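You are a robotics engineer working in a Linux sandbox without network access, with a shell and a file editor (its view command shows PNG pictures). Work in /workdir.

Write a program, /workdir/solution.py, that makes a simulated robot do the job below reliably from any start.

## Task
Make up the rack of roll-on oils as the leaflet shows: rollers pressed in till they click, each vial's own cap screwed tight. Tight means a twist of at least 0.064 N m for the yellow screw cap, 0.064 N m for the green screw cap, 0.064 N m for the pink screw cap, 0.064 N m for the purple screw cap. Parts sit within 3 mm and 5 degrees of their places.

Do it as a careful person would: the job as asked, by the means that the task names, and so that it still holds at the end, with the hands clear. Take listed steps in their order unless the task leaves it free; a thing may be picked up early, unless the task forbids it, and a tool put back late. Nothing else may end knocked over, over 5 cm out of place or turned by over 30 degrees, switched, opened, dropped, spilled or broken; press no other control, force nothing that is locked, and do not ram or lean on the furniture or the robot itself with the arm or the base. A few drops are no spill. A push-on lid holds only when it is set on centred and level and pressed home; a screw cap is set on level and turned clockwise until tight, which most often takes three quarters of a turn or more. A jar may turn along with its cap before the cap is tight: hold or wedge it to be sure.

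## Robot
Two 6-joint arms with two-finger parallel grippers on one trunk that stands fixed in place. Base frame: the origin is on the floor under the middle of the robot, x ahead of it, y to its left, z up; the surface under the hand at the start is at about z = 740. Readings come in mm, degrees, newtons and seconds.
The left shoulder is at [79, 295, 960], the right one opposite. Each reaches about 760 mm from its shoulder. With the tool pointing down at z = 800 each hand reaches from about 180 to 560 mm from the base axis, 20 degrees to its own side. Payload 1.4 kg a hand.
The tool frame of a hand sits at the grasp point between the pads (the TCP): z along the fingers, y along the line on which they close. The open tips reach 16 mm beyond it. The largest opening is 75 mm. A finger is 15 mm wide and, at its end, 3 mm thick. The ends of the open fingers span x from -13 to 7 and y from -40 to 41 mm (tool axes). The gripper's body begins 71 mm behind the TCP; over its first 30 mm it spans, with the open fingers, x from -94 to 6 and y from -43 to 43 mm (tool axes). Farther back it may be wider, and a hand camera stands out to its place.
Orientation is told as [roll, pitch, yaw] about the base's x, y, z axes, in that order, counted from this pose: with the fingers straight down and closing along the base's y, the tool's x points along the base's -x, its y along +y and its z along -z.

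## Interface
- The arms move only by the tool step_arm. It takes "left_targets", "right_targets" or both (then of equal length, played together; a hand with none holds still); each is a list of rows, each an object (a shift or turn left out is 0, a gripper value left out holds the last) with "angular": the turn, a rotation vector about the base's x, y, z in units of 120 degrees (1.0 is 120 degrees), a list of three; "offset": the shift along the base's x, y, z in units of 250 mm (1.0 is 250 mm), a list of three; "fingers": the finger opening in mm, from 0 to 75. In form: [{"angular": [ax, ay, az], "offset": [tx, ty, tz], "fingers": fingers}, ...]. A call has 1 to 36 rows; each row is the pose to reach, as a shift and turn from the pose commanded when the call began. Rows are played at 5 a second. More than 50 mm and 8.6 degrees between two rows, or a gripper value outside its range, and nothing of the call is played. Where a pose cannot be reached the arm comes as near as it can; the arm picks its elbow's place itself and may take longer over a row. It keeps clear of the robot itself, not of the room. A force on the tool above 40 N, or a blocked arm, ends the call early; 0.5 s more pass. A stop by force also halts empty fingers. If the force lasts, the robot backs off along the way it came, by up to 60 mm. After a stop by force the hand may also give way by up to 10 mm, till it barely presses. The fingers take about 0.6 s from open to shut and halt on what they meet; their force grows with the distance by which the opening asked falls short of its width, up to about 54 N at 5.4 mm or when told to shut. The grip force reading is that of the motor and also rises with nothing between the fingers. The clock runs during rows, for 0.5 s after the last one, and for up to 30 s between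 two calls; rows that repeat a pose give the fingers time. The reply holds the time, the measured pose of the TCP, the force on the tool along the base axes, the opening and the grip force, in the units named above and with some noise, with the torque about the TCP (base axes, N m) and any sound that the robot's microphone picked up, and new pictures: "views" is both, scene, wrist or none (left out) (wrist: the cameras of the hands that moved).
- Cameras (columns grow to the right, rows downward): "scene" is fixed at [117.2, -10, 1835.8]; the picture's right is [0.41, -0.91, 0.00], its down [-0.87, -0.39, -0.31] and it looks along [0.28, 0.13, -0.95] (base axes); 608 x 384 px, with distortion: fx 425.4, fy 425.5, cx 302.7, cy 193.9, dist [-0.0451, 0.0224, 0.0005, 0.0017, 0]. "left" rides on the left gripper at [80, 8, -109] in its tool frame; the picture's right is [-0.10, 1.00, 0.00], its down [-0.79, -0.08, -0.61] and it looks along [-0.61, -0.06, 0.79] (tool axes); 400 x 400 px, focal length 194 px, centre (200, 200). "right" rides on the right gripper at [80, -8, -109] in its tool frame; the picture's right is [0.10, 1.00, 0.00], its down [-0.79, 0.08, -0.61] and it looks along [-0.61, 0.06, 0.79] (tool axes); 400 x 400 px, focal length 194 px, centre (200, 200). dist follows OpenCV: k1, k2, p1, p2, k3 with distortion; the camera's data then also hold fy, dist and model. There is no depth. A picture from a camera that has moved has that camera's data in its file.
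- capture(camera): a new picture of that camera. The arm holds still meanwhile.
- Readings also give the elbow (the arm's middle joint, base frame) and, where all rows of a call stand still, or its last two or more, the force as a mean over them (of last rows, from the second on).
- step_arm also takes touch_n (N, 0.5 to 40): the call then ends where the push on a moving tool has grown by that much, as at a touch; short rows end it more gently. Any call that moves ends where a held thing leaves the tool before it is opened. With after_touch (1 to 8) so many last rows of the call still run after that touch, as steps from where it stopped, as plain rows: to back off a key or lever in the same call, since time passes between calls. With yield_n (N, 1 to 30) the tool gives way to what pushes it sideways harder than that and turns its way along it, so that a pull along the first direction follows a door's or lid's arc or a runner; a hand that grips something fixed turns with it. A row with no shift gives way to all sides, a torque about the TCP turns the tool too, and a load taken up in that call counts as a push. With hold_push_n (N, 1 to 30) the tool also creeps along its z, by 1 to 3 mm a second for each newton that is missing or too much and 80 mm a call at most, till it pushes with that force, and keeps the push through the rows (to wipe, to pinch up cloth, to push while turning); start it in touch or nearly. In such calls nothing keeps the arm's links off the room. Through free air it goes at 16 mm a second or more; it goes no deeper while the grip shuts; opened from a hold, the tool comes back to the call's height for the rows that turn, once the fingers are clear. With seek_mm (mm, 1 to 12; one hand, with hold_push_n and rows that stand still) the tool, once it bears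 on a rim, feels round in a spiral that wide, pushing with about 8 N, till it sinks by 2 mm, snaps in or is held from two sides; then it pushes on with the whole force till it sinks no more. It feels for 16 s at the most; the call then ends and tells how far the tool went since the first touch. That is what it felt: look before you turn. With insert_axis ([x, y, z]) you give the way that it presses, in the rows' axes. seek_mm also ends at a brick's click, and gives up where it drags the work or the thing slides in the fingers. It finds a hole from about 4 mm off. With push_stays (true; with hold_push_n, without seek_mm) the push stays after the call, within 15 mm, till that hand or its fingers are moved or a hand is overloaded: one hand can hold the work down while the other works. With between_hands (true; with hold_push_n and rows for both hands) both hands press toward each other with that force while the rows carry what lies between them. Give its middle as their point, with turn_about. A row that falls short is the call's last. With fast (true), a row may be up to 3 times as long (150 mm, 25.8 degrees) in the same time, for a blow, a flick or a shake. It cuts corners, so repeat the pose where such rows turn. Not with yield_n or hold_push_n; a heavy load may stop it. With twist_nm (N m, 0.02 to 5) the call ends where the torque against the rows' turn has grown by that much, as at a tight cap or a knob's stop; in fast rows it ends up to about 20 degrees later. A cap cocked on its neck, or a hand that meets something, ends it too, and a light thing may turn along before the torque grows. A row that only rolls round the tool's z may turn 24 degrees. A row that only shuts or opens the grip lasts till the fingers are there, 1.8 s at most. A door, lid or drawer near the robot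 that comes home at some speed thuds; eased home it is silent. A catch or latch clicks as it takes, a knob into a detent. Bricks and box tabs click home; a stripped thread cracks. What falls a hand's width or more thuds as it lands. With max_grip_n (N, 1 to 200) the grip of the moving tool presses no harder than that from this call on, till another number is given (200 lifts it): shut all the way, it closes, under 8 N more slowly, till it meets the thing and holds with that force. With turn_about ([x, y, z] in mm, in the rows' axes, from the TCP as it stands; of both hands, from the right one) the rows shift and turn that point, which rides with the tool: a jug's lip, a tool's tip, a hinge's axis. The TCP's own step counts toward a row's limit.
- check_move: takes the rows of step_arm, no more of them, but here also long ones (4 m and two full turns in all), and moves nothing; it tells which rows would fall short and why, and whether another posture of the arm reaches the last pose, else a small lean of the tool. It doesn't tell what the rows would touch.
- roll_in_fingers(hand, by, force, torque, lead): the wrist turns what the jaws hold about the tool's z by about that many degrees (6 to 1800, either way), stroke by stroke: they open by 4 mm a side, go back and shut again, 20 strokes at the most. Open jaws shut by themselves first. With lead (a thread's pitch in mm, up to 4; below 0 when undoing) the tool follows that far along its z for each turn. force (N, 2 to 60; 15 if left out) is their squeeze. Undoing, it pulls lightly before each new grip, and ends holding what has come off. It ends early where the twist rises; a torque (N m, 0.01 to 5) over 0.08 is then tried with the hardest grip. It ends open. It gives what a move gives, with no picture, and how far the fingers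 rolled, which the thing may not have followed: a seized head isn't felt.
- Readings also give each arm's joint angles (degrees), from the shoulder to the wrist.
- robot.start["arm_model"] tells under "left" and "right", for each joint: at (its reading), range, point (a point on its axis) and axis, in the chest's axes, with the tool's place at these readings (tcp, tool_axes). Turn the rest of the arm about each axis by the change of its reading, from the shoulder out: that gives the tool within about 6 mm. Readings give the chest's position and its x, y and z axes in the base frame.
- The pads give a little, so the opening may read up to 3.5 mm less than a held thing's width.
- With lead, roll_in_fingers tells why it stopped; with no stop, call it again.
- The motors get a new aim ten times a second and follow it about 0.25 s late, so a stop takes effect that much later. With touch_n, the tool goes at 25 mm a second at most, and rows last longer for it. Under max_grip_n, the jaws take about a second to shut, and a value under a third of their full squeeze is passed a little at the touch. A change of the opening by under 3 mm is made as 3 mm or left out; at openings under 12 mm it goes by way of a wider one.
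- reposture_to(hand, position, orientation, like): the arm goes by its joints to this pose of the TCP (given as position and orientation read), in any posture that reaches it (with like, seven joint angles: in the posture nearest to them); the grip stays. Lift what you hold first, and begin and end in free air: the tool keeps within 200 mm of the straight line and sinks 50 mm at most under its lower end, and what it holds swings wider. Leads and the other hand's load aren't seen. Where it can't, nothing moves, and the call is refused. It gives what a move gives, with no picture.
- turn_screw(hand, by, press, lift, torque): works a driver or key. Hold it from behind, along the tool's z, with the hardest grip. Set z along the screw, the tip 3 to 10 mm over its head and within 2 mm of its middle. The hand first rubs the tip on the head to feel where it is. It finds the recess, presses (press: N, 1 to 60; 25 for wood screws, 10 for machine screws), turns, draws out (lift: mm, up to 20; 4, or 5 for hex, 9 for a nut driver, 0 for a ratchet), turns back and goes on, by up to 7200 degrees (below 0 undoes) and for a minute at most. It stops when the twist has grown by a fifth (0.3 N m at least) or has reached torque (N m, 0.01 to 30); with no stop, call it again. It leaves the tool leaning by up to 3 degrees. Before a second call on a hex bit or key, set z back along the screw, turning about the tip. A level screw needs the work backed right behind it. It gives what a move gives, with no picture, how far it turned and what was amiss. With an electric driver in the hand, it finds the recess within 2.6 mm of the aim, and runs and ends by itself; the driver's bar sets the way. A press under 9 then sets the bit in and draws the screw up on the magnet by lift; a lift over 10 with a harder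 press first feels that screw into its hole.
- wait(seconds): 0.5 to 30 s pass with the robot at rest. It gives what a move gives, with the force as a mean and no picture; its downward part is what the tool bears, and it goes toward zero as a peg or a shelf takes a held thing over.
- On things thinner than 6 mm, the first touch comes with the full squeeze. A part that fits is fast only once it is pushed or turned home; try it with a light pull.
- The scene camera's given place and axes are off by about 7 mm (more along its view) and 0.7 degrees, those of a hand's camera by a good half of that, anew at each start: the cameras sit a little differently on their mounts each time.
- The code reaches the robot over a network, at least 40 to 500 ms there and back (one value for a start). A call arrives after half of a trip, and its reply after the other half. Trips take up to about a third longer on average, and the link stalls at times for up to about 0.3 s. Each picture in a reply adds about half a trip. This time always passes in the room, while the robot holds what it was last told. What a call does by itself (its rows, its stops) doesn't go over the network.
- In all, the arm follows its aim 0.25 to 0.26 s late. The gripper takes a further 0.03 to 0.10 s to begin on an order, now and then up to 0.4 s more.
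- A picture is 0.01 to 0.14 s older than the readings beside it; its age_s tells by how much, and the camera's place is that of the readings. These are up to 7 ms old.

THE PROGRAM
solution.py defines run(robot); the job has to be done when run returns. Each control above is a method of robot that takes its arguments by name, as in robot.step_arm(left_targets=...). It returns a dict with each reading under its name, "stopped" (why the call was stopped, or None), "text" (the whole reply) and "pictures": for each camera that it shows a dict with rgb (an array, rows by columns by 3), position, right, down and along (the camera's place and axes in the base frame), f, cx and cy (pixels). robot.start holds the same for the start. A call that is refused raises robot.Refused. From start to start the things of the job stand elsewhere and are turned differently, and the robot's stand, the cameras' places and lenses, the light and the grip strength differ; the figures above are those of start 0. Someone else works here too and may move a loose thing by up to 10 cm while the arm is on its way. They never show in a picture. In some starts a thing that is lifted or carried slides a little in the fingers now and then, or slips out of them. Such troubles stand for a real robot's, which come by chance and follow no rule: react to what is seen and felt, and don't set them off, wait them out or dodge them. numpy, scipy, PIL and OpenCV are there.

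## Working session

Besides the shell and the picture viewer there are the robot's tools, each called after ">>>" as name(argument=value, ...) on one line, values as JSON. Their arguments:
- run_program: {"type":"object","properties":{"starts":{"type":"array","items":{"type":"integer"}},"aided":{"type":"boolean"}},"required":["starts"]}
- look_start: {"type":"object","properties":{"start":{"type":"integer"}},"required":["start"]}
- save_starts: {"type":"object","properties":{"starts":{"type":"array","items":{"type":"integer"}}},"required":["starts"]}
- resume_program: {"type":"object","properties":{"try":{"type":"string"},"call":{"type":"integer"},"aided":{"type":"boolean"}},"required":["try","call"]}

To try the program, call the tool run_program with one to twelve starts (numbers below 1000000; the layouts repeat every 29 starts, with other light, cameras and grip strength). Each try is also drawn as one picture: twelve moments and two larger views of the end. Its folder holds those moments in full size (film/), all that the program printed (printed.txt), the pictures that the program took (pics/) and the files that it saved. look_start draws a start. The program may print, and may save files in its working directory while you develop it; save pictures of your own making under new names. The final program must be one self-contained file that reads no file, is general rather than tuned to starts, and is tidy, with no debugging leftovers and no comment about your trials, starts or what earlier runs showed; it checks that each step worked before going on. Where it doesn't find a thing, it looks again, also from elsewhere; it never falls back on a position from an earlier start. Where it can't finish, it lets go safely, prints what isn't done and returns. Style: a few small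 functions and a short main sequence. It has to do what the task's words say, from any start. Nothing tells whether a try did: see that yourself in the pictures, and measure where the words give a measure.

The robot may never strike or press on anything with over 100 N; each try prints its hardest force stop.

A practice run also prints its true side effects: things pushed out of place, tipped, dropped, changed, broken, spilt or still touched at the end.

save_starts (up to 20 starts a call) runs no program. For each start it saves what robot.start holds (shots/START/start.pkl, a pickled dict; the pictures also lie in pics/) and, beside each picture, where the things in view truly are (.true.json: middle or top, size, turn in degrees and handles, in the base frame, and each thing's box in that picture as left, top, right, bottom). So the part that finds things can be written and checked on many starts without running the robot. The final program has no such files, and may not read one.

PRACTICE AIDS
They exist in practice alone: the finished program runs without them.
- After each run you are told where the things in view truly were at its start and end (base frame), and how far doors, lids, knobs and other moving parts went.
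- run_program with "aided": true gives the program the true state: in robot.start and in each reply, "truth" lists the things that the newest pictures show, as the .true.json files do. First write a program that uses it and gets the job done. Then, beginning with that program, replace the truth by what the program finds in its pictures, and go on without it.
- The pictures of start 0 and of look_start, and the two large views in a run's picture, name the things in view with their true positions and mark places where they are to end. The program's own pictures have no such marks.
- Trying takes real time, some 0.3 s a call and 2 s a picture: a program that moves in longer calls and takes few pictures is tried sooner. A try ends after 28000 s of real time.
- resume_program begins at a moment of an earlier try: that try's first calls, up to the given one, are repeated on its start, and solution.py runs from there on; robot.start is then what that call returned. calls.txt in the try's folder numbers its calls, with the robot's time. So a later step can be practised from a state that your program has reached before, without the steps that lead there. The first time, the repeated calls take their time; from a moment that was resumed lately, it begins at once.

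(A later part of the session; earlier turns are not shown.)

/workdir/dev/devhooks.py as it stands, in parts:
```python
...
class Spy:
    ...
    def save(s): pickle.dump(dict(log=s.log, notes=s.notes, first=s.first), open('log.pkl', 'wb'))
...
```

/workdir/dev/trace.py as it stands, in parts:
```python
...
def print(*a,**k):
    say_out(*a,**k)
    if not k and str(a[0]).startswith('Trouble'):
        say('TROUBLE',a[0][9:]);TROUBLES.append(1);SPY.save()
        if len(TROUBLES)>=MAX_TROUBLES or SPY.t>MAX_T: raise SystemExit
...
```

>>> run_program(starts=[4049,4050,4051,4052,4053,4054,4055,4056,4057,4058,4059,4060], aided=false)

```text
start 4049: the program ran to its end; ended at 1456 s after 618 calls; force stops 0; side effects: none; picture: runs/051_start4049/film.png
truly, at the start (base frame, mm): bamboo base middle [445.0, 130.0, 763.0], turned -90.0 degrees; hole plate middle [545.0, 140.0, 756.0], turned -90.0 degrees; yellow oil vial middle [398.0, 405.0, 786.0], turned -116.0 degrees; green oil vial middle [473.0, 289.0, 786.0], turned -127.0 degrees; pink oil vial middle [595.0, 376.0, 786.0], turned -172.0 degrees; purple oil vial middle [455.0, 463.0, 786.0], turned 80.0 degrees; roller insert middle [593.0, 19.0, 760.0], turned 145.0 degrees; yellow screw cap middle [654.0, -205.0, 753.0], turned -99.0 degrees; roller insert middle [597.0, -81.0, 760.0], turned 22.0 degrees; green screw cap middle [496.0, -77.0, 763.0], turned 80.0 degrees; roller insert middle [324.0, -11.0, 748.0], turned -49.0 degrees; pink screw cap middle [451.0, -22.0, 763.0], turned -8.0 degrees; roller insert middle [528.0, -13.0, 760.0], turned 3.0 degrees; purple screw cap middle [412.0, -157.0, 763.0], turned -156.0 degrees; oil board middle [505.0, 130.0, 744.0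], turned -90.0 degrees
truly, at the end (base frame, mm): bamboo base middle [446.0, 132.0, 763.0], turned -91.0 degrees; hole plate middle [446.0, 132.0, 778.0], turned -91.0 degrees; yellow oil vial middle [447.0, 217.0, 792.0], turned 33.0 degrees; green oil vial middle [446.0, 161.0, 792.0], turned 8.0 degrees; pink oil vial middle [445.0, 105.0, 792.0], turned -30.0 degrees; purple oil vial middle [444.0, 49.0, 792.0], turned -176.0 degrees; yellow screw cap middle [447.0, 217.0, 833.0], turned 7.0 degrees; green screw cap middle [446.0, 161.0, 833.0], turned 80.0 degrees; pink screw cap middle [445.0, 105.0, 833.0], turned 22.0 degrees; purple screw cap middle [444.0, 49.0, 833.0], turned -158.0 degrees; oil board middle [505.0, 130.0, 744.0], turned -90.0 degrees
Trouble: the roller is no longer where it was.
The rack is made up.

start 4050: the program ran to its end; ended at 1401 s after 605 calls; force stops 0; side effects: none; picture: runs/051_start4050/film.png
truly, at the start (base frame, mm): bamboo base middle [434.0, 128.0, 763.0], turned -82.0 degrees; hole plate middle [589.0, 114.0, 756.0], turned 79.0 degrees; yellow oil vial middle [325.0, 329.0, 754.0], turned 90.0 degrees; green oil vial middle [446.0, 416.0, 786.0], turned -177.0 degrees; pink oil vial middle [510.0, 415.0, 786.0], turned 158.0 degrees; purple oil vial middle [467.0, 312.0, 786.0], turned 70.0 degrees; roller insert middle [541.0, -46.0, 760.0], turned 118.0 degrees; yellow screw cap middle [501.0, -252.0, 763.0], turned 77.0 degrees; roller insert middle [618.0, -97.0, 760.0], turned 33.0 degrees; green screw cap middle [490.0, -95.0, 763.0], turned -90.0 degrees; roller insert middle [613.0, -180.0, 760.0], turned -7.0 degrees; pink screw cap middle [640.0, -275.0,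 753.0], turned 48.0 degrees; roller insert middle [507.0, -134.0, 760.0], turned 6.0 degrees; purple screw cap middle [353.0, -301.0, 754.0], turned 163.0 degrees; oil board middle [505.0, 80.0, 744.0], turned -90.0 degrees
truly, at the end (base frame, mm): bamboo base middle [435.0, 130.0, 763.0], turned -83.0 degrees; hole plate middle [435.0, 131.0, 778.0], turned 97.0 degrees; yellow oil vial middle [425.0, 215.0, 792.0], turned -133.0 degrees; green oil vial middle [431.0, 160.0, 792.0], turned -57.0 degrees; pink oil vial middle [438.0, 104.0, 792.0], turned -90.0 degrees; purple oil vial middle [444.0, 48.0, 792.0], turned -141.0 degrees; yellow screw cap middle [425.0, 215.0, 833.0], turned 152.0 degrees; green screw cap middle [431.0, 160.0, 833.0], turned -81.0 degrees; pink screw cap middle [438.0, 104.0, 833.0], turned -108.0 degrees; purple screw cap middle [444.0, 48.0, 833.0], turned -153.0 degrees; oil board middle [505.0, 80.0, 744.0], turned -90.0 degrees
The rack is made up.

start 4051: the program ran to its end; ended at 1867 s after 751 calls; force stops 0; side effects: none; picture: runs/051_start4051/film.png
truly, at the start (base frame, mm): bamboo base middle [444.0, 87.0, 763.0], turned -91.0 degrees; hole plate middle [584.0, 156.0, 756.0], turned 93.0 degrees; yellow oil vial middle [438.0, 366.0, 786.0], turned 22.0 degrees; green oil vial middle [340.0, 261.0, 754.0], turned -93.0 degrees; pink oil vial middle [560.0, 410.0, 786.0], turned 63.0 degrees; purple oil vial middle [341.0, 403.0, 754.0], turned 95.0 degrees; roller insert middle [632.0, -17.0, 752.0], turned -100.0 degrees; yellow screw cap middle [645.0, -262.0, 753.0], turned 60.0 degrees; roller insert middle [556.0, -74.0, 765.0], turned 53.0 degrees; green screw cap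 middle [510.0, -224.0, 763.0], turned -85.0 degrees; roller insert middle [339.0, -58.0, 748.0], turned 58.0 degrees; pink screw cap middle [357.0, -32.0, 753.0], turned 98.0 degrees; roller insert middle [594.0, -219.0, 757.0], turned 86.0 degrees; purple screw cap middle [430.0, -300.0, 754.0], turned -53.0 degrees; roller block middle [557.0, -142.0, 755.0], turned -91.0 degrees; oil board middle [504.0, 86.0, 744.0], turned -91.0 degrees
truly, at the end (base frame, mm): bamboo base middle [446.0, 88.0, 763.0], turned -92.0 degrees; hole plate middle [446.0, 89.0, 778.0], turned 89.0 degrees; yellow oil vial middle [448.0, 173.0, 792.0], turned 180.0 degrees; green oil vial middle [446.0, 116.0, 792.0], turned 15.0 degrees; pink oil vial middle [445.0, 62.0, 792.0], turned 162.0 degrees; purple oil vial middle [445.0, 6.0, 792.0], turned 95.0 degrees; yellow screw cap middle [448.0, 173.0, 833.0], turned -157.0 degrees; green screw cap middle [446.0, 116.0, 833.0], turned -52.0 degrees; pink screw cap middle [445.0, 62.0, 833.0], turned -33.0 degrees; purple screw cap middle [445.0, 6.0, 833.0], turned -17.0 degrees; roller block middle [556.0, -143.0, 755.0], turned -90.0 degrees; oil board middle [504.0, 86.0, 744.0], turned -91.0 degrees
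The rack is made up.

start 4052: the program ran to its end; ended at 1292 s after 517 calls; force stops 0; side effects: none; picture: runs/051_start4052/film.png
truly, at the start (base frame, mm): bamboo base middle [445.0, 30.0, 763.0], turned -90.0 degrees; hole plate middle [545.0, 40.0, 756.0], turned -90.0 degrees; yellow oil vial middle [472.0, 332.0, 786.0], turned -72.0 degrees; green oil vial middle [409.0, 294.0, 786.0], turned 153.0 degrees; pink oil vial middle [586.0, 283.0, 786.0], turned 6.0 degrees; purple oil vial middle [394.0, 217.0, 786.0], turned -39.0 degrees; roller insert middle [611.0, -19.0, 760.0], turned 157.0 degrees; yellow screw cap middle [466.0, -247.0, 763.0], turned 11.0 degrees; roller insert middle [621.0, -108.0, 760.0], turned 20.0 degrees; green screw cap middle [517.0, -285.0, 763.0], turned -176.0 degrees; roller insert middle [506.0, -121.0, 760.0], turned 156.0 degrees; pink screw cap middle [354.0, -125.0, 753.0], turned -92.0 degrees; roller insert middle [478.0, -302.0, 760.0], turned 52.0 degrees; purple screw cap middle [395.0, -295.0, 763.0], turned -172.0 degrees; roller block middle [560.0, -198.0, 755.0], turned -90.0 degrees; oil board middle [505.0, 30.0, 744.0], turned -90.0 degrees
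truly, at the end (base frame, mm): bamboo base middle [447.0, 32.0, 763.0], turned -91.0 degrees; hole plate middle [447.0, 33.0, 778.0], turned -91.0 degrees; yellow oil vial middle [448.0, 118.0, 792.0], turned 76.0 degrees; green oil vial middle [446.0, 62.0, 792.0], turned -81.0 degrees; pink oil vial middle [445.0, 6.0, 792.0], turned 147.0 degrees; purple oil vial middle [444.0, -50.0, 792.0], turned 86.0 degrees; yellow screw cap middle [448.0, 118.0, 833.0], turned 48.0 degrees; roller insert middle [444.0, -50.0, 832.0], turned -178.0 degrees; green screw cap middle [446.0, 62.0, 833.0], turned -155.0 degrees; pink screw cap middle [445.0, 6.0, 833.0], turned -44.0 degrees; purple screw cap middle [444.0, -50.0, 833.0], turned -160.0 degrees; roller block middle [560.0, -198.0, 755.0], turned -90.0 degrees; oil board middle [505.0, 30.0, 744.0], turned -90.0 degrees
The rack is made up.

start 4053: the program ran to its end; ended at 1159 s after 539 calls; force stops 0; side effects: none; picture: runs/051_start4053/film.png
truly, at the start (base frame, mm): bamboo base middle [445.0, 180.0, 763.0], turned -90.0 degrees; hole plate middle [545.0, 190.0, 756.0], turned -90.0 degrees; yellow oil vial middle [477.0, 361.0, 786.0], turned 75.0 degrees; green oil vial middle [413.0, 333.0, 786.0], turned -21.0 degrees; pink oil vial middle [613.0, 453.0, 786.0], turned -141.0 degrees; purple oil vial middle [394.0, 401.0, 786.0], turned -53.0 degrees; roller insert middle [611.0, 187.0, 760.0], turned 1.0 degrees; yellow screw cap middle [498.0, -59.0, 763.0], turned -6.0 degrees; roller insert middle [648.0, 107.0, 751.0], turned -1.0 degrees; green screw cap middle [503.0, -154.0, 763.0], turned -9.0 degrees; roller insert middle [597.0, -52.0, 760.0], turned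 51.0 degrees; pink screw cap middle [388.0, -5.0, 763.0], turned -5.0 degrees; roller insert middle [591.0, -126.0, 760.0], turned -92.0 degrees; purple screw cap middle [327.0, -54.0, 754.0], turned -176.0 degrees; oil board middle [505.0, 180.0, 744.0], turned -90.0 degrees; roller block middle [560.0, -48.0, 755.0], turned -90.0 degrees
truly, at the end (base frame, mm): bamboo base middle [447.0, 181.0, 763.0], turned -91.0 degrees; hole plate middle [446.0, 182.0, 778.0], turned -91.0 degrees; yellow oil vial middle [447.0, 266.0, 792.0], turned -122.0 degrees; green oil vial middle [446.0, 211.0, 792.0], turned 148.0 degrees; pink oil vial middle [445.0, 154.0, 792.0], turned -8.0 degrees; purple oil vial middle [444.0, 98.0, 792.0], turned 58.0 degrees; yellow screw cap middle [447.0, 266.0, 833.0], turned 24.0 degrees; green screw cap middle [446.0, 211.0, 833.0], turned 33.0 degrees; pink screw cap middle [445.0, 154.0, 833.0], turned -7.0 degrees; purple screw cap middle [444.0, 98.0, 833.0], turned -176.0 degrees; oil board middle [505.0, 180.0, 744.0], turned -90.0 degrees; roller block middle [560.0, -48.0, 755.0], turned -90.0 degrees
The rack is made up.

start 4054: the program ran to its end; ended at 1476 s after 648 calls; force stops 0; side effects: none; picture: runs/051_start4054/film.png
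truly, at the start (base frame, mm): bamboo base middle [445.0, 80.0, 763.0], turned -90.0 degrees; hole plate middle [545.0, 90.0, 756.0], turned -90.0 degrees; yellow oil vial middle [398.0, 278.0, 786.0], turned -78.0 degrees; green oil vial middle [336.0, 346.0, 754.0], turned 96.0 degrees; pink oil vial middle [509.0, 396.0, 786.0], turned 153.0 degrees; purple oil vial middle [453.0, 267.0, 786.0], turned 75.0 degrees; roller insert middle [604.0, -128.0, 760.0], turned 12.0 degrees; yellow screw cap middle [401.0, -80.0, 763.0], turned 97.0 degrees; roller insert middle [594.0, 9.0, 760.0], turned -32.0 degrees; green screw cap middle [651.0, -205.0, 753.0], turned -94.0 degrees; roller insert middle [542.0, -305.0, 748.0], turned 20.0 degrees; pink screw cap middle [486.0, -249.0, 763.0], turned 14.0 degrees; roller insert middle [503.0, -84.0, 760.0], turned 79.0 degrees; purple screw cap middle [359.0, -170.0, 753.0], turned -90.0 degrees; oil board middle [505.0, 80.0, 744.0], turned -90.0 degrees; roller block middle [560.0, -148.0, 755.0], turned -90.0 degrees
truly, at the end (base frame, mm): bamboo base middle [446.0, 82.0, 763.0], turned -91.0 degrees; hole plate middle [446.0, 82.0, 778.0], turned -91.0 degrees; yellow oil vial middle [446.0, 167.0, 792.0], turned 79.0 degrees; green oil vial middle [446.0, 111.0, 792.0], turned -137.0 degrees; pink oil vial middle [445.0, 55.0, 792.0], turned -96.0 degrees; purple oil vial middle [446.0, -2.0, 792.0], turned -147.0 degrees; yellow screw cap middle [446.0, 167.0, 833.0], turned 125.0 degrees; green screw cap middle [446.0, 111.0, 833.0], turned -50.0 degrees; pink screw cap middle [445.0, 55.0, 833.0], turned 27.0 degrees; purple screw cap middle [446.0, -2.0, 833.0], turned 82.0 degrees; oil board middle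 [505.0, 80.0, 744.0], turned -90.0 degrees; roller block middle [560.0, -148.0, 755.0], turned -90.0 degrees
The rack is made up.

start 4055: the program ran to its end; ended at 1619 s after 684 calls; force stops 0; side effects: none; picture: runs/051_start4055/film.png
truly, at the start (base frame, mm): bamboo base middle [495.0, 30.0, 763.0], turned -90.0 degrees; hole plate middle [631.0, 18.0, 756.0], turned -104.0 degrees; yellow oil vial middle [502.0, 343.0, 786.0], turned -55.0 degrees; green oil vial middle [522.0, 194.0, 786.0], turned 123.0 degrees; pink oil vial middle [716.0, 268.0, 772.0], turned -50.0 degrees; purple oil vial middle [438.0, 265.0, 786.0], turned -62.0 degrees; roller insert middle [647.0, -144.0, 760.0], turned 100.0 degrees; yellow screw cap middle [560.0, -189.0, 763.0], turned 120.0 degrees; roller insert middle [645.0, -186.0, 760.0], turned 60.0 degrees; green screw cap middle [661.0, -241.0, 763.0], turned -144.0 degrees; roller insert middle [525.0, -273.0, 760.0], turned 103.0 degrees; pink screw cap middle [564.0, -253.0, 763.0], turned 108.0 degrees; roller insert middle [556.0, -343.0, 748.0], turned -108.0 degrees; purple screw cap middle [395.0, -226.0, 754.0], turned -2.0 degrees; oil board middle [555.0, 30.0, 744.0], turned -90.0 degrees; roller block middle [610.0, -198.0, 755.0], turned -90.0 degrees
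truly, at the end (base frame, mm): bamboo base middle [497.0, 33.0, 763.0], turned -92.0 degrees; hole plate middle [497.0, 33.0, 778.0], turned -92.0 degrees; yellow oil vial middle [499.0, 117.0, 792.0], turned 66.0 degrees; green oil vial middle [499.0, 61.0, 792.0], turned -160.0 degrees; pink oil vial middle [497.0, 5.0, 792.0], turned -125.0 degrees; purple oil vial middle [493.0, -51.0, 792.0], turned 12.0 degrees; roller insert middle [493.0, -51.0, 832.0], turned -111.0 degrees; yellow screw cap middle [499.0, 117.0, 833.0], turned 147.0 degrees; green screw cap middle [499.0, 61.0, 833.0], turned 161.0 degrees; pink screw cap middle [497.0, 5.0, 833.0], turned 142.0 degrees; purple screw cap middle [493.0, -51.0, 833.0], turned -48.0 degrees; oil board middle [555.0, 30.0, 744.0], turned -90.0 degrees; roller block middle [610.0, -198.0, 755.0], turned -90.0 degrees
Trouble: the left arm was stopped: stopped in row 5 (left hand): the held thing left the tool; the commanded pose is now the measured one.
The rack is made up.

start 4056: the program ran to its end; ended at 1758 s after 754 calls; force stops 0; side effects: none; picture: runs/051_start4056/film.png
truly, at the start (base frame, mm): bamboo base middle [495.0, 30.0, 763.0], turned -90.0 degrees; hole plate middle [595.0, 40.0, 756.0], turned -90.0 degrees; yellow oil vial middle [439.0, 332.0, 786.0], turned -32.0 degrees; green oil vial middle [495.0, 258.0, 786.0], turned -88.0 degrees; pink oil vial middle [575.0, 222.0, 786.0], turned 119.0 degrees; purple oil vial middle [451.0, 201.0, 786.0], turned 9.0 degrees; roller insert middle [643.0, 93.0, 760.0], turned 68.0 degrees; yellow screw cap middle [565.0, -265.0, 763.0], turned 85.0 degrees; roller insert middle [669.0, -92.0, 760.0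], turned -4.0 degrees; green screw cap middle [527.0, -175.0, 763.0], turned 59.0 degrees; roller insert middle [548.0, -11.0, 760.0], turned 68.0 degrees; pink screw cap middle [475.0, -150.0, 763.0], turned -90.0 degrees; roller insert middle [657.0, -193.0, 760.0], turned -176.0 degrees; purple screw cap middle [487.0, -267.0, 763.0], turned 113.0 degrees; oil board middle [555.0, 30.0, 744.0], turned -90.0 degrees
truly, at the end (base frame, mm): bamboo base middle [495.0, 32.0, 763.0], turned -93.0 degrees; hole plate middle [495.0, 33.0, 778.0], turned -93.0 degrees; yellow oil vial middle [499.0, 116.0, 792.0], turned 155.0 degrees; green oil vial middle [496.0, 60.0, 792.0], turned -143.0 degrees; pink oil vial middle [494.0, 4.0, 792.0], turned -138.0 degrees; purple oil vial middle [491.0, -52.0, 792.0], turned 90.0 degrees; yellow screw cap middle [499.0, 116.0, 833.0], turned 135.0 degrees; roller insert middle [491.0, -52.0, 832.0], turned 130.0 degrees; green screw cap middle [496.0, 60.0, 833.0], turned -138.0 degrees; pink screw cap middle [494.0, 4.0, 833.0], turned -111.0 degrees; purple screw cap middle [491.0, -52.0, 833.0], turned 73.0 degrees; oil board middle [555.0, 30.0, 744.0], turned -90.0 degrees
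Trouble: the left arm was stopped: stopped in row 5 (left hand): the held thing left the tool; the commanded pose is now the measured one.
Trouble: the green cap does not get tight.
The rack is made up.

start 4057: the program ran to its end; ended at 1140 s after 506 calls; force stops 0; side effects: none; picture: runs/051_start4057/film.png
truly, at the start (base frame, mm): bamboo base middle [445.0, 80.0, 763.0], turned -90.0 degrees; hole plate middle [592.0, 125.0, 756.0], turned 82.0 degrees; yellow oil vial middle [454.0, 383.0, 786.0], turned -129.0 degrees; green oil vial middle [514.0, 185.0, 786.0], turned -111.0 degrees; pink oil vial middle [612.0, 363.0, 786.0], turned 28.0 degrees; purple oil vial middle [504.0, 235.0, 786.0], turned 8.0 degrees; roller insert middle [535.0, -45.0, 760.0], turned 82.0 degrees; yellow screw cap middle [494.0, -136.0, 763.0], turned 92.0 degrees; roller insert middle [598.0, -40.0, 760.0], turned -78.0 degrees; green screw cap middle [522.0, 73.0, 763.0], turned -116.0 degrees; roller insert middle [519.0, 143.0, 760.0], turned -76.0 degrees; pink screw cap middle [425.0, -100.0, 763.0], turned -90.0 degrees; purple screw cap middle [425.0, -214.0, 763.0], turned 41.0 degrees; roller block middle [560.0, -148.0, 755.0], turned -90.0 degrees; oil board middle [505.0, 80.0, 744.0], turned -90.0 degrees
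truly, at the end (base frame, mm): bamboo base middle [446.0, 81.0, 763.0], turned -91.0 degrees; hole plate middle [446.0, 82.0, 778.0], turned 89.0 degrees; yellow oil vial middle [447.0, 166.0, 792.0], turned 12.0 degrees; green oil vial middle [446.0, 111.0, 792.0], turned 52.0 degrees; pink oil vial middle [445.0, 53.0, 792.0], turned 136.0 degrees; purple oil vial middle [444.0, -2.0, 792.0], turned 154.0 degrees; yellow screw cap middle [447.0, 166.0, 833.0], turned 146.0 degrees; roller insert middle [444.0, -2.0, 832.0], turned 115.0 degrees; green screw cap middle [446.0, 111.0, 833.0], turned -140.0 degrees; pink screw cap middle [445.0, 53.0, 833.0], turned -94.0 degrees; purple screw cap middle [444.0, -2.0, 833.0], turned 62.0 degrees; roller block middle [560.0, -148.0, 755.0], turned -90.0 degrees; oil board middle [505.0, 80.0, 744.0], turned -90.0 degrees
The rack is made up.

start 4058: the program ran to its end; ended at 1795 s after 716 calls; force stops 0; side effects: none; picture: runs/051_start4058/film.png
truly, at the start (base frame, mm): bamboo base middle [495.0, 30.0, 763.0], turned -90.0 degrees; hole plate middle [595.0, 40.0, 756.0], turned -90.0 degrees; yellow oil vial middle [515.0, 280.0, 786.0], turned 75.0 degrees; green oil vial middle [465.0, 265.0, 786.0], turned 125.0 degrees; pink oil vial middle [597.0, 351.0, 786.0], turned -167.0 degrees; purple oil vial middle [460.0, 188.0, 786.0], turned 46.0 degrees; roller insert middle [698.0, -39.0, 751.0], turned 179.0 degrees; yellow screw cap middle [538.0, -167.0, 763.0], turned 99.0 degrees; roller insert middle [655.0, 51.0, 760.0], turned -175.0 degrees; green screw cap middle [475.0, -132.0, 763.0], turned 64.0 degrees; roller insert middle [424.0, -120.0, 748.0], turned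 -179.0 degrees; pink screw cap middle [661.0, -308.0, 763.0], turned -89.0 degrees; roller insert middle [507.0, -350.0, 748.0], turned -70.0 degrees; purple screw cap middle [444.0, -263.0, 763.0], turned 60.0 degrees; oil board middle [555.0, 30.0, 744.0], turned -90.0 degrees
truly, at the end (base frame, mm): bamboo base middle [492.0, 33.0, 763.0], turned -91.0 degrees; hole plate middle [492.0, 33.0, 778.0], turned -91.0 degrees; yellow oil vial middle [493.0, 117.0, 792.0], turned -126.0 degrees; green oil vial middle [492.0, 61.0, 792.0], turned -29.0 degrees; pink oil vial middle [491.0, 4.0, 792.0], turned -37.0 degrees; purple oil vial middle [491.0, -50.0, 792.0], turned 154.0 degrees; roller insert middle [491.0, -50.0, 832.0], turned -28.0 degrees; yellow screw cap middle [493.0, 117.0, 833.0], turned 160.0 degrees; green screw cap middle [492.0, 61.0, 833.0], turned 156.0 degrees; pink screw cap middle [491.0, 4.0, 833.0], turned -12.0 degrees; purple screw cap middle [491.0, -50.0, 833.0], turned 46.0 degrees; oil board middle [555.0, 30.0, 744.0], turned -90.0 degrees
Trouble: the plate is no longer where it was.
The rack is made up.

start 4059: the program ran to its end; ended at 1178 s after 532 calls; force stops 0; side effects: none; picture: runs/051_start4059/film.png
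truly, at the start (base frame, mm): bamboo base middle [445.0, 30.0, 763.0], turned -90.0 degrees; hole plate middle [545.0, 40.0, 756.0], turned -90.0 degrees; yellow oil vial middle [525.0, 210.0, 786.0], turned -90.0 degrees; green oil vial middle [411.0, 339.0, 786.0], turned -59.0 degrees; pink oil vial middle [600.0, 328.0, 786.0], turned -46.0 degrees; purple oil vial middle [420.0, 206.0, 786.0], turned -40.0 degrees; roller insert middle [618.0, -87.0, 760.0], turned 93.0 degrees; yellow screw cap middle [606.0, -308.0, 763.0], turned -82.0 degrees; roller insert middle [646.0, -4.0, 751.0], turned -80.0 degrees; green screw cap middle [499.0, -285.0, 763.0], turned 17.0 degrees; roller insert middle [388.0, -128.0, 760.0], turned 17.0 degrees; pink screw cap middle [451.0, -155.0, 763.0], turned -93.0 degrees; roller insert middle [622.0, -235.0, 760.0], turned -133.0 degrees; purple screw cap middle [307.0, -231.0, 754.0], turned -36.0 degrees; oil board middle [505.0, 30.0, 744.0], turned -90.0 degrees; roller block middle [560.0, -198.0, 755.0], turned -90.0 degrees
truly, at the end (base frame, mm): bamboo base middle [448.0, 32.0, 763.0], turned -91.0 degrees; hole plate middle [448.0, 33.0, 778.0], turned -92.0 degrees; yellow oil vial middle [449.0, 117.0, 792.0], turned 78.0 degrees; green oil vial middle [450.0, 61.0, 792.0], turned 58.0 degrees; pink oil vial middle [448.0, 5.0, 792.0], turned 20.0 degrees; purple oil vial middle [445.0, -51.0, 792.0], turned 86.0 degrees; yellow screw cap middle [449.0, 117.0, 833.0], turned -38.0 degrees; roller insert middle [445.0, -51.0, 832.0], turned 37.0 degrees; green screw cap middle [450.0, 61.0, 833.0], turned 38.0 degrees; pink screw cap middle [448.0, 5.0, 833.0], turned -139.0 degrees; purple screw cap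 middle [445.0, -51.0, 833.0], turned -67.0 degrees; oil board middle [505.0, 30.0, 744.0], turned -90.0 degrees; roller block middle [560.0, -198.0, 755.0], turned -90.0 degrees
The rack is made up.

start 4060: the program ran to its end; ended at 1526 s after 685 calls; force stops 0; side effects: none; picture: runs/051_start4060/film.png
truly, at the start (base frame, mm): bamboo base middle [445.0, 180.0, 763.0], turned -90.0 degrees; hole plate middle [545.0, 190.0, 756.0], turned -90.0 degrees; yellow oil vial middle [449.0, 343.0, 786.0], turned 5.0 degrees; green oil vial middle [436.0, 510.0, 786.0], turned 180.0 degrees; pink oil vial middle [560.0, 422.0, 786.0], turned -50.0 degrees; purple oil vial middle [345.0, 548.0, 754.0], turned -92.0 degrees; roller insert middle [614.0, 27.0, 760.0], turned 141.0 degrees; yellow screw cap middle [652.0, -51.0, 753.0], turned -89.0 degrees; roller insert middle [621.0, 168.0, 760.0], turned -127.0 degrees; green screw cap middle [349.0, 7.0, 753.0], turned 92.0 degrees; roller insert middle [614.0, -113.0, 760.0], turned -22.0 degrees; pink screw cap middle [506.0, -123.0, 763.0], turned 4.0 degrees; roller insert middle [656.0, -164.0, 748.0], turned 71.0 degrees; purple screw cap middle [319.0, -41.0, 754.0], turned 16.0 degrees; oil board middle [505.0, 180.0, 744.0], turned -90.0 degrees
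truly, at the end (base frame, mm): bamboo base middle [447.0, 183.0, 763.0], turned -91.0 degrees; hole plate middle [447.0, 183.0, 778.0], turned -91.0 degrees; yellow oil vial middle [448.0, 268.0, 792.0], turned 170.0 degrees; green oil vial middle [447.0, 212.0, 792.0], turned -39.0 degrees; pink oil vial middle [446.0, 156.0, 792.0], turned 75.0 degrees; purple oil vial middle [444.0, 100.0, 792.0], turned -108.0 degrees; yellow screw cap middle [448.0, 268.0, 833.0], turned 116.0 degrees; green screw cap middle [447.0, 212.0, 833.0], turned 111.0 degrees; pink screw cap middle [446.0, 156.0, 833.0], turned 30.0 degrees; purple screw cap middle [444.0, 100.0, 833.0], turned 13.0 degrees; oil board middle [505.0, 180.0, 744.0], turned -90.0 degrees
The rack is made up.
```

```bash
cd /workdir/runs; for s in 4055 4056; do grep reposture 051_start$s/calls.txt | awk 'NR>4 && NR%2==1{printf "%s@%s ", $1,$2}'; echo; done; awk '$4=="capture"{if(p && $1-p>25) printf "gap %s..%s (%s s); ",p,$1,$2; p=$1}' 051_start4056/calls.txt; echo; python3 - <<'E'
import glob,os
from PIL import Image, ImageDraw
c=Image.new('RGB',(1600,800));k=0
for s in ('4055','4056'):
    L=[l.split() for l in open(f'051_start{s}/calls.txt')]
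    rep=[int(l[0]) for l in L if l[3]=='reposture_to'][4::2]
    caps=[int(l[0]) for l in L if l[3]=='capture']
    F=[f for f in sorted(glob.glob(f'051_start{s}/pics/*.png')) if '000_' not in f]
    print(s,len(caps),len(F),rep)
    for r in rep:
        i=max(j for j,x in enumerate(caps) if x<r)
        for j in ((i-1,i) if len(rep)==1 or r==rep[0] else (i-3,i-2,i-1,i)):
            a=Image.open(F[j]).convert('RGB');ImageDraw.Draw(a).text((4,4),f'{s} call {caps[j]}',fill=(255,255,0));c.paste(a,(k%4*400,k//4*400));k+=1
c.save('/workdir/dev/chk.png')
E
```

```text
111@227.3 
67@134.8 511@1161.2 
gap 375..412 (891.8 s); gap 436..516 (1169.1 s); gap 548..594 (1356.1 s); gap 618..682 (1571.7 s); gap 705..751 (1746.5 s); 
4055 151 151 [111]
4056 152 152 [67, 511]
```

View /workdir/dev/chk.png

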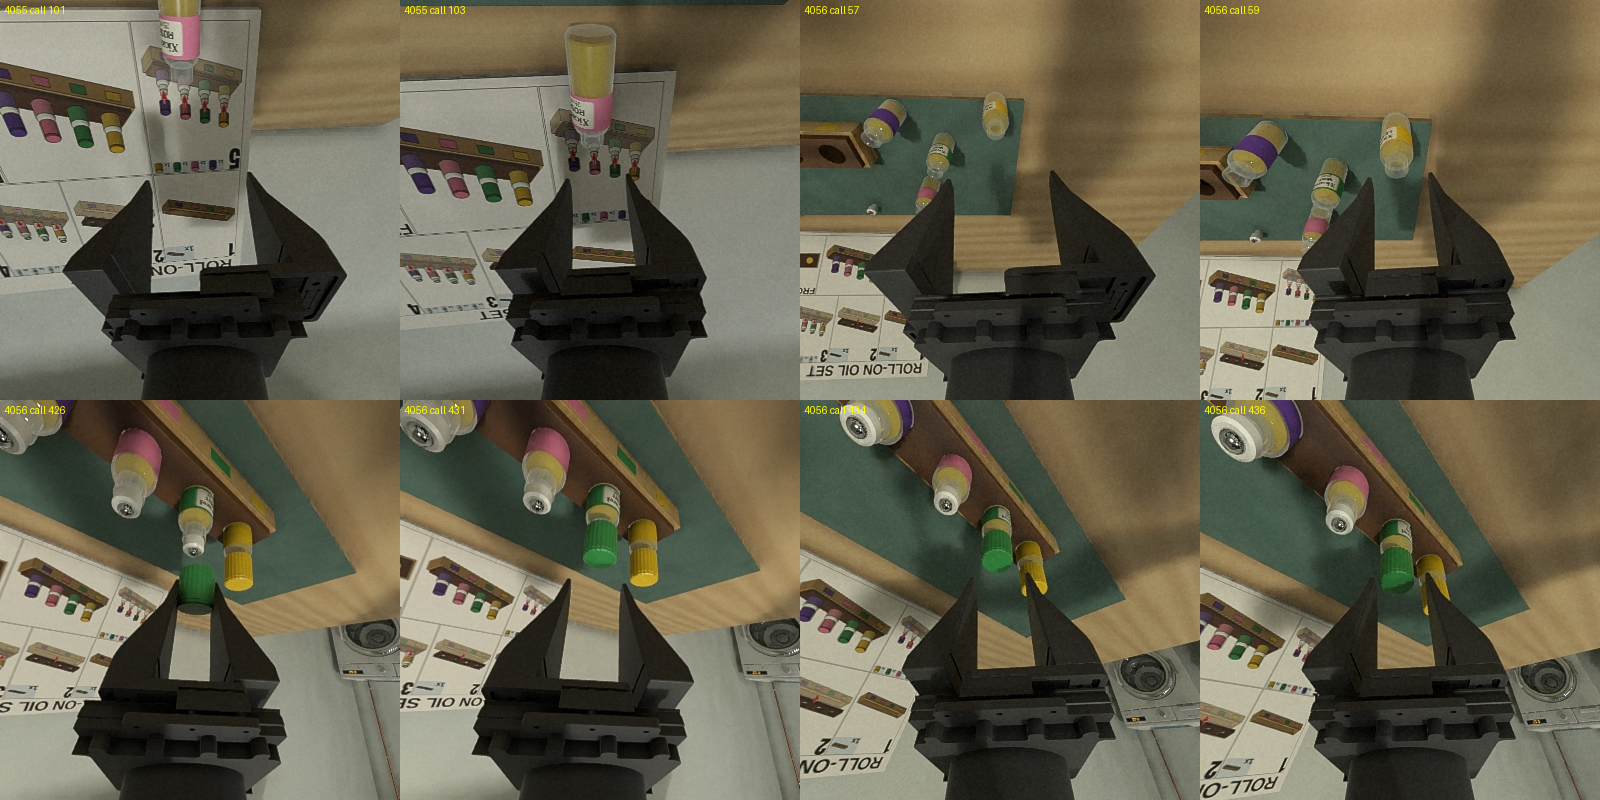

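```bash
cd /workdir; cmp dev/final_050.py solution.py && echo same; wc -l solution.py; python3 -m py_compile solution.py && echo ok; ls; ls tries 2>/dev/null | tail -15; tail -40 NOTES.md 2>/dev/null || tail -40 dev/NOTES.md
```

```text
same
1965 solution.py
ok
NOTES.md
__pycache__
dev
pics
runs
shots
solution.py
start0
view
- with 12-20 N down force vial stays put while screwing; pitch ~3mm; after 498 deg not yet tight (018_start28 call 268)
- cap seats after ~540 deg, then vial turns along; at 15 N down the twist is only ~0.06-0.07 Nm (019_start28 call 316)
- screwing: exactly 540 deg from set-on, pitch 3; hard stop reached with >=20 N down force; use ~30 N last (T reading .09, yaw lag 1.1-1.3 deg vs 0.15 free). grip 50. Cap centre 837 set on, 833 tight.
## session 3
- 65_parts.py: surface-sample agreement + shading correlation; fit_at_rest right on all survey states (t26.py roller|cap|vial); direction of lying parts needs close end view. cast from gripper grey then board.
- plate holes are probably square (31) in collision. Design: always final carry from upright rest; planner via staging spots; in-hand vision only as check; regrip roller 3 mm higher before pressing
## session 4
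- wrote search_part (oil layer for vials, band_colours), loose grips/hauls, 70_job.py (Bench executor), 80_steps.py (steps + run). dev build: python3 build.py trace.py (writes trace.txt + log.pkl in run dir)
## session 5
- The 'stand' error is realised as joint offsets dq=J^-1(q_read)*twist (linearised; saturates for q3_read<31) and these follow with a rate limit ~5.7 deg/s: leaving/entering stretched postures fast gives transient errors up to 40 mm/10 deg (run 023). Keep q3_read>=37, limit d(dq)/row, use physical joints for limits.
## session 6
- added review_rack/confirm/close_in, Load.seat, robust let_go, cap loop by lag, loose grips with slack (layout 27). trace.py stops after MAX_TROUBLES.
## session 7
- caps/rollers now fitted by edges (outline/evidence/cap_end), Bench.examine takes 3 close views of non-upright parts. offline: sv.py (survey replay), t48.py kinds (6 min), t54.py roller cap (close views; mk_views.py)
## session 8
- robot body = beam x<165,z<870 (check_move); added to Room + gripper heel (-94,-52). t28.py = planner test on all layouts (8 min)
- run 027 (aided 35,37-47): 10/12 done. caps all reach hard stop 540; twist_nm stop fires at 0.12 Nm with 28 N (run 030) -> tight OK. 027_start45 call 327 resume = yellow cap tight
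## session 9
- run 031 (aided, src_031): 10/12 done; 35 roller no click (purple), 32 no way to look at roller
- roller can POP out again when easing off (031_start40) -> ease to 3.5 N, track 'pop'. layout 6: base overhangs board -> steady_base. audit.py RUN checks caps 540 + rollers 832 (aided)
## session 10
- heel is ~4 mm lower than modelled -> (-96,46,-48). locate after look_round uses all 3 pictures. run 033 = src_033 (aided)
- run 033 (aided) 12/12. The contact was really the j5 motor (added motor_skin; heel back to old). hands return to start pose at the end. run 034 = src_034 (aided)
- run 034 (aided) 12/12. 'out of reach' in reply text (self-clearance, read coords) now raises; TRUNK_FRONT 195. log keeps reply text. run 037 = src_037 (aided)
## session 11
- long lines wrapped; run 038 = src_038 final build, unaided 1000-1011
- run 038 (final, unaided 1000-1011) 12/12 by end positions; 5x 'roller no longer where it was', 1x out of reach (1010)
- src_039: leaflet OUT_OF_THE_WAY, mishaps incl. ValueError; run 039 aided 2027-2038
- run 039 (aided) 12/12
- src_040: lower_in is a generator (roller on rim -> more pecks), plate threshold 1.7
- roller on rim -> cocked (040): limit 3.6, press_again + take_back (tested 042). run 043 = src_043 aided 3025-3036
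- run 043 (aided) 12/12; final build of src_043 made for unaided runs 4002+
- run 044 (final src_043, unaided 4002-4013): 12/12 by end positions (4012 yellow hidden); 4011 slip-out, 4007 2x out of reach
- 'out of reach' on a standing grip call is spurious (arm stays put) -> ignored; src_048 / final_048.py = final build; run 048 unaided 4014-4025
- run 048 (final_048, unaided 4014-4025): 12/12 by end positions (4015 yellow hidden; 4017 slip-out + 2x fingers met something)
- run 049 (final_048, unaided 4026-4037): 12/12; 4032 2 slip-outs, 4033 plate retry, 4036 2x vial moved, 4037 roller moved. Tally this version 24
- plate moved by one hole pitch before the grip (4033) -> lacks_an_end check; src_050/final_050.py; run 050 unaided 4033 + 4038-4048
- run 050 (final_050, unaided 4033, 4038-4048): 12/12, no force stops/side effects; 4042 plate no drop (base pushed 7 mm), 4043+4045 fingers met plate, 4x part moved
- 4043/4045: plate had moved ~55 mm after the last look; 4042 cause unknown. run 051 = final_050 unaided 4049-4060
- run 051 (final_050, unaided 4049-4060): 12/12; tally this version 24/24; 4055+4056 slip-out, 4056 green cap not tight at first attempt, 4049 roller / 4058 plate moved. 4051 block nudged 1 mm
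```

```bash
cd /workdir; d=$(ls -d runs/051_start4056); ls $d | head -20; cat $d/printed.txt | tail -30; sed -n '425,520p' $d/calls.txt | cut -c1-200; wc -l $d/calls.txt
```

```text
calls.txt
film
film.png
pics
printed.txt
solution.py
Trouble: the left arm was stopped: stopped in row 5 (left hand): the held thing left the tool; the commanded pose is now the measured one.
Trouble: the green cap does not get tight.
The rack is made up.
425 918.4 s step_arm
426 918.6 s capture
427 921.5 s step_arm
428 926.7 s step_arm
429 928.2 s step_arm
430 930.7 s step_arm
431 930.9 s capture
432 937.9 s step_arm
433 942.9 s step_arm
434 943.1 s capture
435 944.6 s step_arm
436 944.9 s capture
437 948.6 s step_arm
438 950.7 s step_arm
439 953.4 s step_arm
440 956.3 s step_arm
441 959.3 s step_arm
442 962.2 s step_arm
443 964.9 s step_arm
444 966.4 s step_arm
445 972.8 s step_arm
446 975.3 s step_arm
447 977.4 s step_arm
448 980.1 s step_arm
449 983.1 s step_arm
450 986.0 s step_arm
451 989.0 s step_arm
452 991.6 s step_arm
453 993.2 s step_arm
454 999.6 s step_arm
455 1002.3 s step_arm
456 1004.4 s step_arm
457 1007.1 s step_arm
458 1010.0 s step_arm
459 1013.0 s step_arm
460 1015.9 s step_arm
461 1018.6 s step_arm
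462 1019.9 s step_arm
463 1026.3 s step_arm
464 1028.8 s step_arm
465 1030.9 s step_arm
466 1033.6 s step_arm
467 1036.6 s step_arm
468 1039.5 s step_arm
469 1042.4 s step_arm
470 1045.1 s step_arm
471 1046.7 s step_arm
472 1053.0 s step_arm
473 1055.5 s step_arm
474 1057.7 s step_arm
475 1060.3 s step_arm
476 1063.4 s step_arm
477 1066.3 s step_arm
478 1069.4 s step_arm
479 1072.1 s step_arm
480 1073.7 s step_arm
481 1080.0 s step_arm
482 1082.6 s step_arm
483 1084.7 s step_arm
484 1087.4 s step_arm
485 1090.3 s step_arm
486 1093.2 s step_arm
487 1096.2 s step_arm
488 1098.9 s step_arm
489 1100.4 s step_arm
490 1106.8 s step_arm
491 1109.3 s step_arm
492 1111.6 s step_arm
493 1114.3 s step_arm
494 1117.3 s step_arm
495 1120.3 s step_arm
496 1123.2 s step_arm
497 1126.3 s step_arm
498 1127.8 s step_arm
499 1134.1 s step_arm
500 1136.7 s step_arm
501 1138.8 s step_arm
502 1141.5 s step_arm
503 1144.4 s step_arm
504 1147.3 s step_arm
505 1150.3 s step_arm
506 1153.0 s step_arm
507 1154.5 s step_arm
508 1156.3 s step_arm
509 1157.8 s step_arm
510 1160.3 s step_arm
511 1161.2 s reposture_to
512 1162.9 s step_arm
513 1164.2 s step_arm
514 1165.2 s reposture_to
515 1168.9 s step_arm
516 1169.1 s capture
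517 1172.0 s step_arm
518 1172.2 s capture
519 1174.5 s step_arm
520 1174.7 s capture
754 runs/051_start4056/calls.txt
```

```bash
cd /workdir; grep -n "def screw\|def tighten\|def is_tight\|lag\b" solution.py | head -40; cat dev/audit.py | head -60
```

```text
1913:def screw_cap(bench, colour):
from rp import *
import re
for d in sorted(glob.glob('../runs/'+sys.argv[1]+'_start*')):
    if not os.path.exists(d+'/log.pkl'): continue
    R=Run(os.path.basename(d));out=[];lines=open(d+'/trace.txt').read().splitlines()
    L=[(int(l.split()[0]),re.search(r'seated (\w+) cap',l)[1]) for l in lines if re.search(r'seated \w+ cap',l)]
    first=[int(l.split()[0]) for l in lines if 'STEP screw_cap' in l];Z={}
    for c in sorted(R.N):
        if first and first[0]<=c<=first[0]+20:
            for t in R.truth(c):
                if 'insert' in t['name'] and t['centre'][2]>800: Z.setdefault(round(t['centre'][1]/28),t['centre'][2])
    for col in COLOURS:
        C=[c for c,k in L if k==col]
        if len(C)<2: continue
        def rel(calls):
            for c in calls:
                if c not in R.N: continue
                T=R.truth(c);a=[t for t in T if t['name']==col+' screw cap'];b=[t for t in T if t['name']==col+' oil vial']
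                if a and b: return a[0]['yaw']-b[0]['yaw'],a[0]['centre'][2]
        a,b=rel(range(C[0],C[0]+6)),rel(range(C[-1],C[-1]+90))
        out.append(None if a is None or b is None else (round((a[0]-b[0])%360+360),round(a[1]-b[1])))
    print(d.split('start')[1],out,[int(z) for z in Z.values()])
```

```bash
cd /workdir; sed -n '1840,1965p' solution.py; sed -n '520,600p' runs/051_start4056/calls.txt | tr '\n' ';'
```

```text
def grip_in_rack(arm, part, force):
    """Shuts the fingers on a part in the rack, and feels whether it is there."""
    arm.grip(0, force, 6)
    if arm.opening < WIDTH[part.kind] - 5.5:
        part.seat = None
    if abs(arm.opening - WIDTH[part.kind] + 1) > 3.5:
        raise Trouble(f'the fingers did not close on the {part.name}')


def has_clicked(heard):
    """Whether the sounds tell that a roller went home and did not pop out again."""
    return max(heard.rfind('snap'), heard.rfind('click')) > heard.rfind('pop')


def press_home(arm, roller, tool):
    """Presses on the roller in the fingers, ever harder, till it clicks; then eases off without pulling at it."""
    point, arm.heard, home = carry(inverse(tool), roller.pose[:3, 3]), '', shift(z=-1) @ tool
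    try:
        for force in (8, 15, 21, 26):
            already = has_clicked(arm.heard)
            arm.press(home, force, point)
            if already:
                break
        arm.press(home, 3.5, point, 6)
    finally:
        roller.clicked = has_clicked(arm.heard)


def press_again(bench, roller, vial):
    """Takes a roller in a vial's neck higher up and presses it home. One that lies askew there is taken off."""
    arm, sweep, pictures = bench.take_hold(roller, 26, vial)
    arm.ease(shift(z=3.5) @ sweep[0], 2)
    grip_in_rack(arm, roller, 35)
    if likeness(roller, pictures, 2) < IN_SEAT['roller']:
        bench.take_back(arm, roller)
        raise Trouble('a roller lies askew on its vial')
    press_home(arm, roller, shift(z=1) @ sweep[0])
    arm.grip(WIDTH['roller'] + SPARE['roller'])
    arm.rise()


def fit_roller(bench, colour):
    seat, vial = seat_of('roller', colour), bench.room.over(colour, 'vial')
    if not in_rack(bench, 'roller', colour):
        roller = choose(bench.room, 'roller', colour)
        arm = bench.fetch(roller, seat, vial)
        for tool in bench.lower_in(seat, vial, 12, 0, 3.6):
            roller.pose = tool @ bench.load.hold
            press_home(arm, roller, tool)
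            if roller.clicked or arm.tool[2, 3] - tool[2, 3] < 2.4:
                break
        bench.release()
    roller, = bench.room.over(colour, 'roller')
    if not roller.clicked:
        press_again(bench, roller, vial)
    if not roller.clicked:
        raise Trouble(f'the roller does not click into the {colour} vial')


def stroke(arm, cap, sweep, force):
    """Grips the cap, bears down so that the vial stays put, and turns. Tells by how much the tool trailed its aim."""
    point, lags = carry(inverse(sweep[0]), cap.pose[:3, 3]), []
    grip_in_rack(arm, cap, 50)
    arm.press(sweep[0], force, point, 6)
    tools = [shift(z=-THREAD_PITCH * k * SWEEP_STEP / 360) @ tool for k, tool in enumerate(sweep)]
    for part in np.array_split(tools[1:], 3):
        arm.play(shaken([bearing_down(arm.calibration, arm.side, tool, force, point) for tool in part], 0.3, 2))
        lags.append(turn_between(part[-1], arm.tool)[2])
    arm.press(tools[-1], 0, point, 6)
    arm.grip(WIDTH['cap'] + SPARE['cap'])
    return np.array(lags)


def screw_cap(bench, colour):
    seat, below = seat_of('cap', colour), bench.room.over(colour)
    if not in_rack(bench, 'cap', colour):
        cap = choose(bench.room, 'cap', colour)
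        arm = bench.fetch(cap, seat, below)
        next(bench.lower_in(seat, below, 25, -1.5, 4.7))
        bench.release()
        bench.confirm(arm, cap)
    cap, = bench.room.over(colour, 'cap')
    arm, sweep, _ = bench.take_hold(cap, 28, below)
    angle = SWEEP_STEP * (len(sweep) - 1)
    for turned in range(0, 2 * THREAD_TURN + 200, angle):
        sunk = shift(z=-THREAD_PITCH * min(turned, THREAD_TURN) / 360) @ sweep
        if turned:
            arm.play(arm.through(sunk[::-1], 20, 7))
            arm.ease(sunk[0])
        lags = stroke(arm, cap, sunk, 28 if turned + angle > THREAD_TURN else 17)
        if turned + angle >= THREAD_TURN + 120 and lags.mean() > TIGHT_LAG:
            break
    else:
        raise Trouble(f'the {cap.name} does not get tight')
    arm.rise()
    bench.confirm(arm, cap)


def persist(bench, step, *details):
    """Does a step; after trouble it lets go, looks the table over and tries again. Tells whether it is done."""
    for bench.failures in range(TRIES):
        try:
            if bench.unsure:
                bench.let_go()
                bench.survey()
            bench.unsure = False
            step(bench, *details)
            return True
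        except bench.mishaps as trouble:
            print(f'Trouble: {trouble}.')
            bench.unsure = True
    return False


def run(robot):
    bench = Bench(robot)
    persist(bench, steady_base)
    colours = COLOURS if persist(bench, seat_plate) else ()
    undone = [] if colours else ['the plate is not in the base, and the rack is empty']
    for step, lack in ((rack_vial, 'is not in the rack'), (fit_roller, 'has no roller clicked in'),
                       (screw_cap, 'is not capped tight')):
        done = [colour for colour in colours if persist(bench, step, colour)]
        undone += [f'the {colour} vial {lack}' for colour in colours if colour not in done]
        colours = done
    bench.retire()
    print('Not done: ' + '; '.join(undone) + '.' if undone else 'The rack is made up.')
520 1174.7 s capture;521 1178.5 s step_arm;522 1178.8 s capture;523 1183.4 s step_arm;524 1183.6 s capture;525 1185.5 s step_arm;526 1185.7 s capture;527 1187.9 s step_arm;528 1188.1 s capture;529 1191.2 s step_arm;530 1193.5 s step_arm;531 1193.7 s capture;532 1196.4 s step_arm;533 1196.6 s capture;534 1200.2 s step_arm;535 1200.5 s capture;536 1203.5 s step_arm;537 1203.7 s capture;538 1207.6 s step_arm;539 1207.8 s capture;540 1209.9 s step_arm;541 1210.1 s capture;542 1211.9 s step_arm;543 1212.1 s capture;544 1221.6 s step_arm;545 1226.8 s step_arm;546 1227.0 s capture;547 1228.7 s step_arm;548 1228.9 s capture;549 1232.7 s step_arm;550 1234.8 s step_arm;551 1237.5 s step_arm;552 1240.2 s step_arm;553 1242.9 s step_arm;554 1245.7 s step_arm;555 1248.4 s step_arm;556 1249.9 s step_arm;557 1256.0 s step_arm;558 1258.5 s step_arm;559 1260.6 s step_arm;560 1263.3 s step_arm;561 1266.0 s step_arm;562 1268.9 s step_arm;563 1271.6 s step_arm;564 1274.3 s step_arm;565 1275.8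 s step_arm;566 1281.6 s step_arm;567 1284.1 s step_arm;568 1286.3 s step_arm;569 1289.0 s step_arm;570 1291.8 s step_arm;571 1294.6 s step_arm;572 1297.4 s step_arm;573 1300.1 s step_arm;574 1301.8 s step_arm;575 1307.7 s step_arm;576 1310.2 s step_arm;577 1312.3 s step_arm;578 1315.0 s step_arm;579 1317.8 s step_arm;580 1320.6 s step_arm;581 1323.3 s step_arm;582 1326.0 s step_arm;583 1327.5 s step_arm;584 1333.3 s step_arm;585 1335.8 s step_arm;586 1338.0 s step_arm;587 1340.8 s step_arm;588 1343.5 s step_arm;589 1346.2 s step_arm;590 1349.0 s step_arm;591 1351.7 s step_arm;592 1353.4 s step_arm;593 1355.9 s step_arm;594 1356.1 s capture;595 1361.8 s step_arm;596 1365.9 s step_arm;597 1366.1 s capture;598 1368.0 s step_arm;599 1368.2 s capture;600 1369.6 s step_arm;
```

```bash
cd /workdir; cat > solution.py <<'EOF'
def show(reply):
    for t in reply.get('truth', []):
        if 'green' in t['name']:
            print(t)


def run(robot):
    show(robot.start)
    for camera in ('left', 'right', 'scene'):
        print(camera)
        show(robot.capture(camera=camera))
EOF
```

```text
(no output)
```

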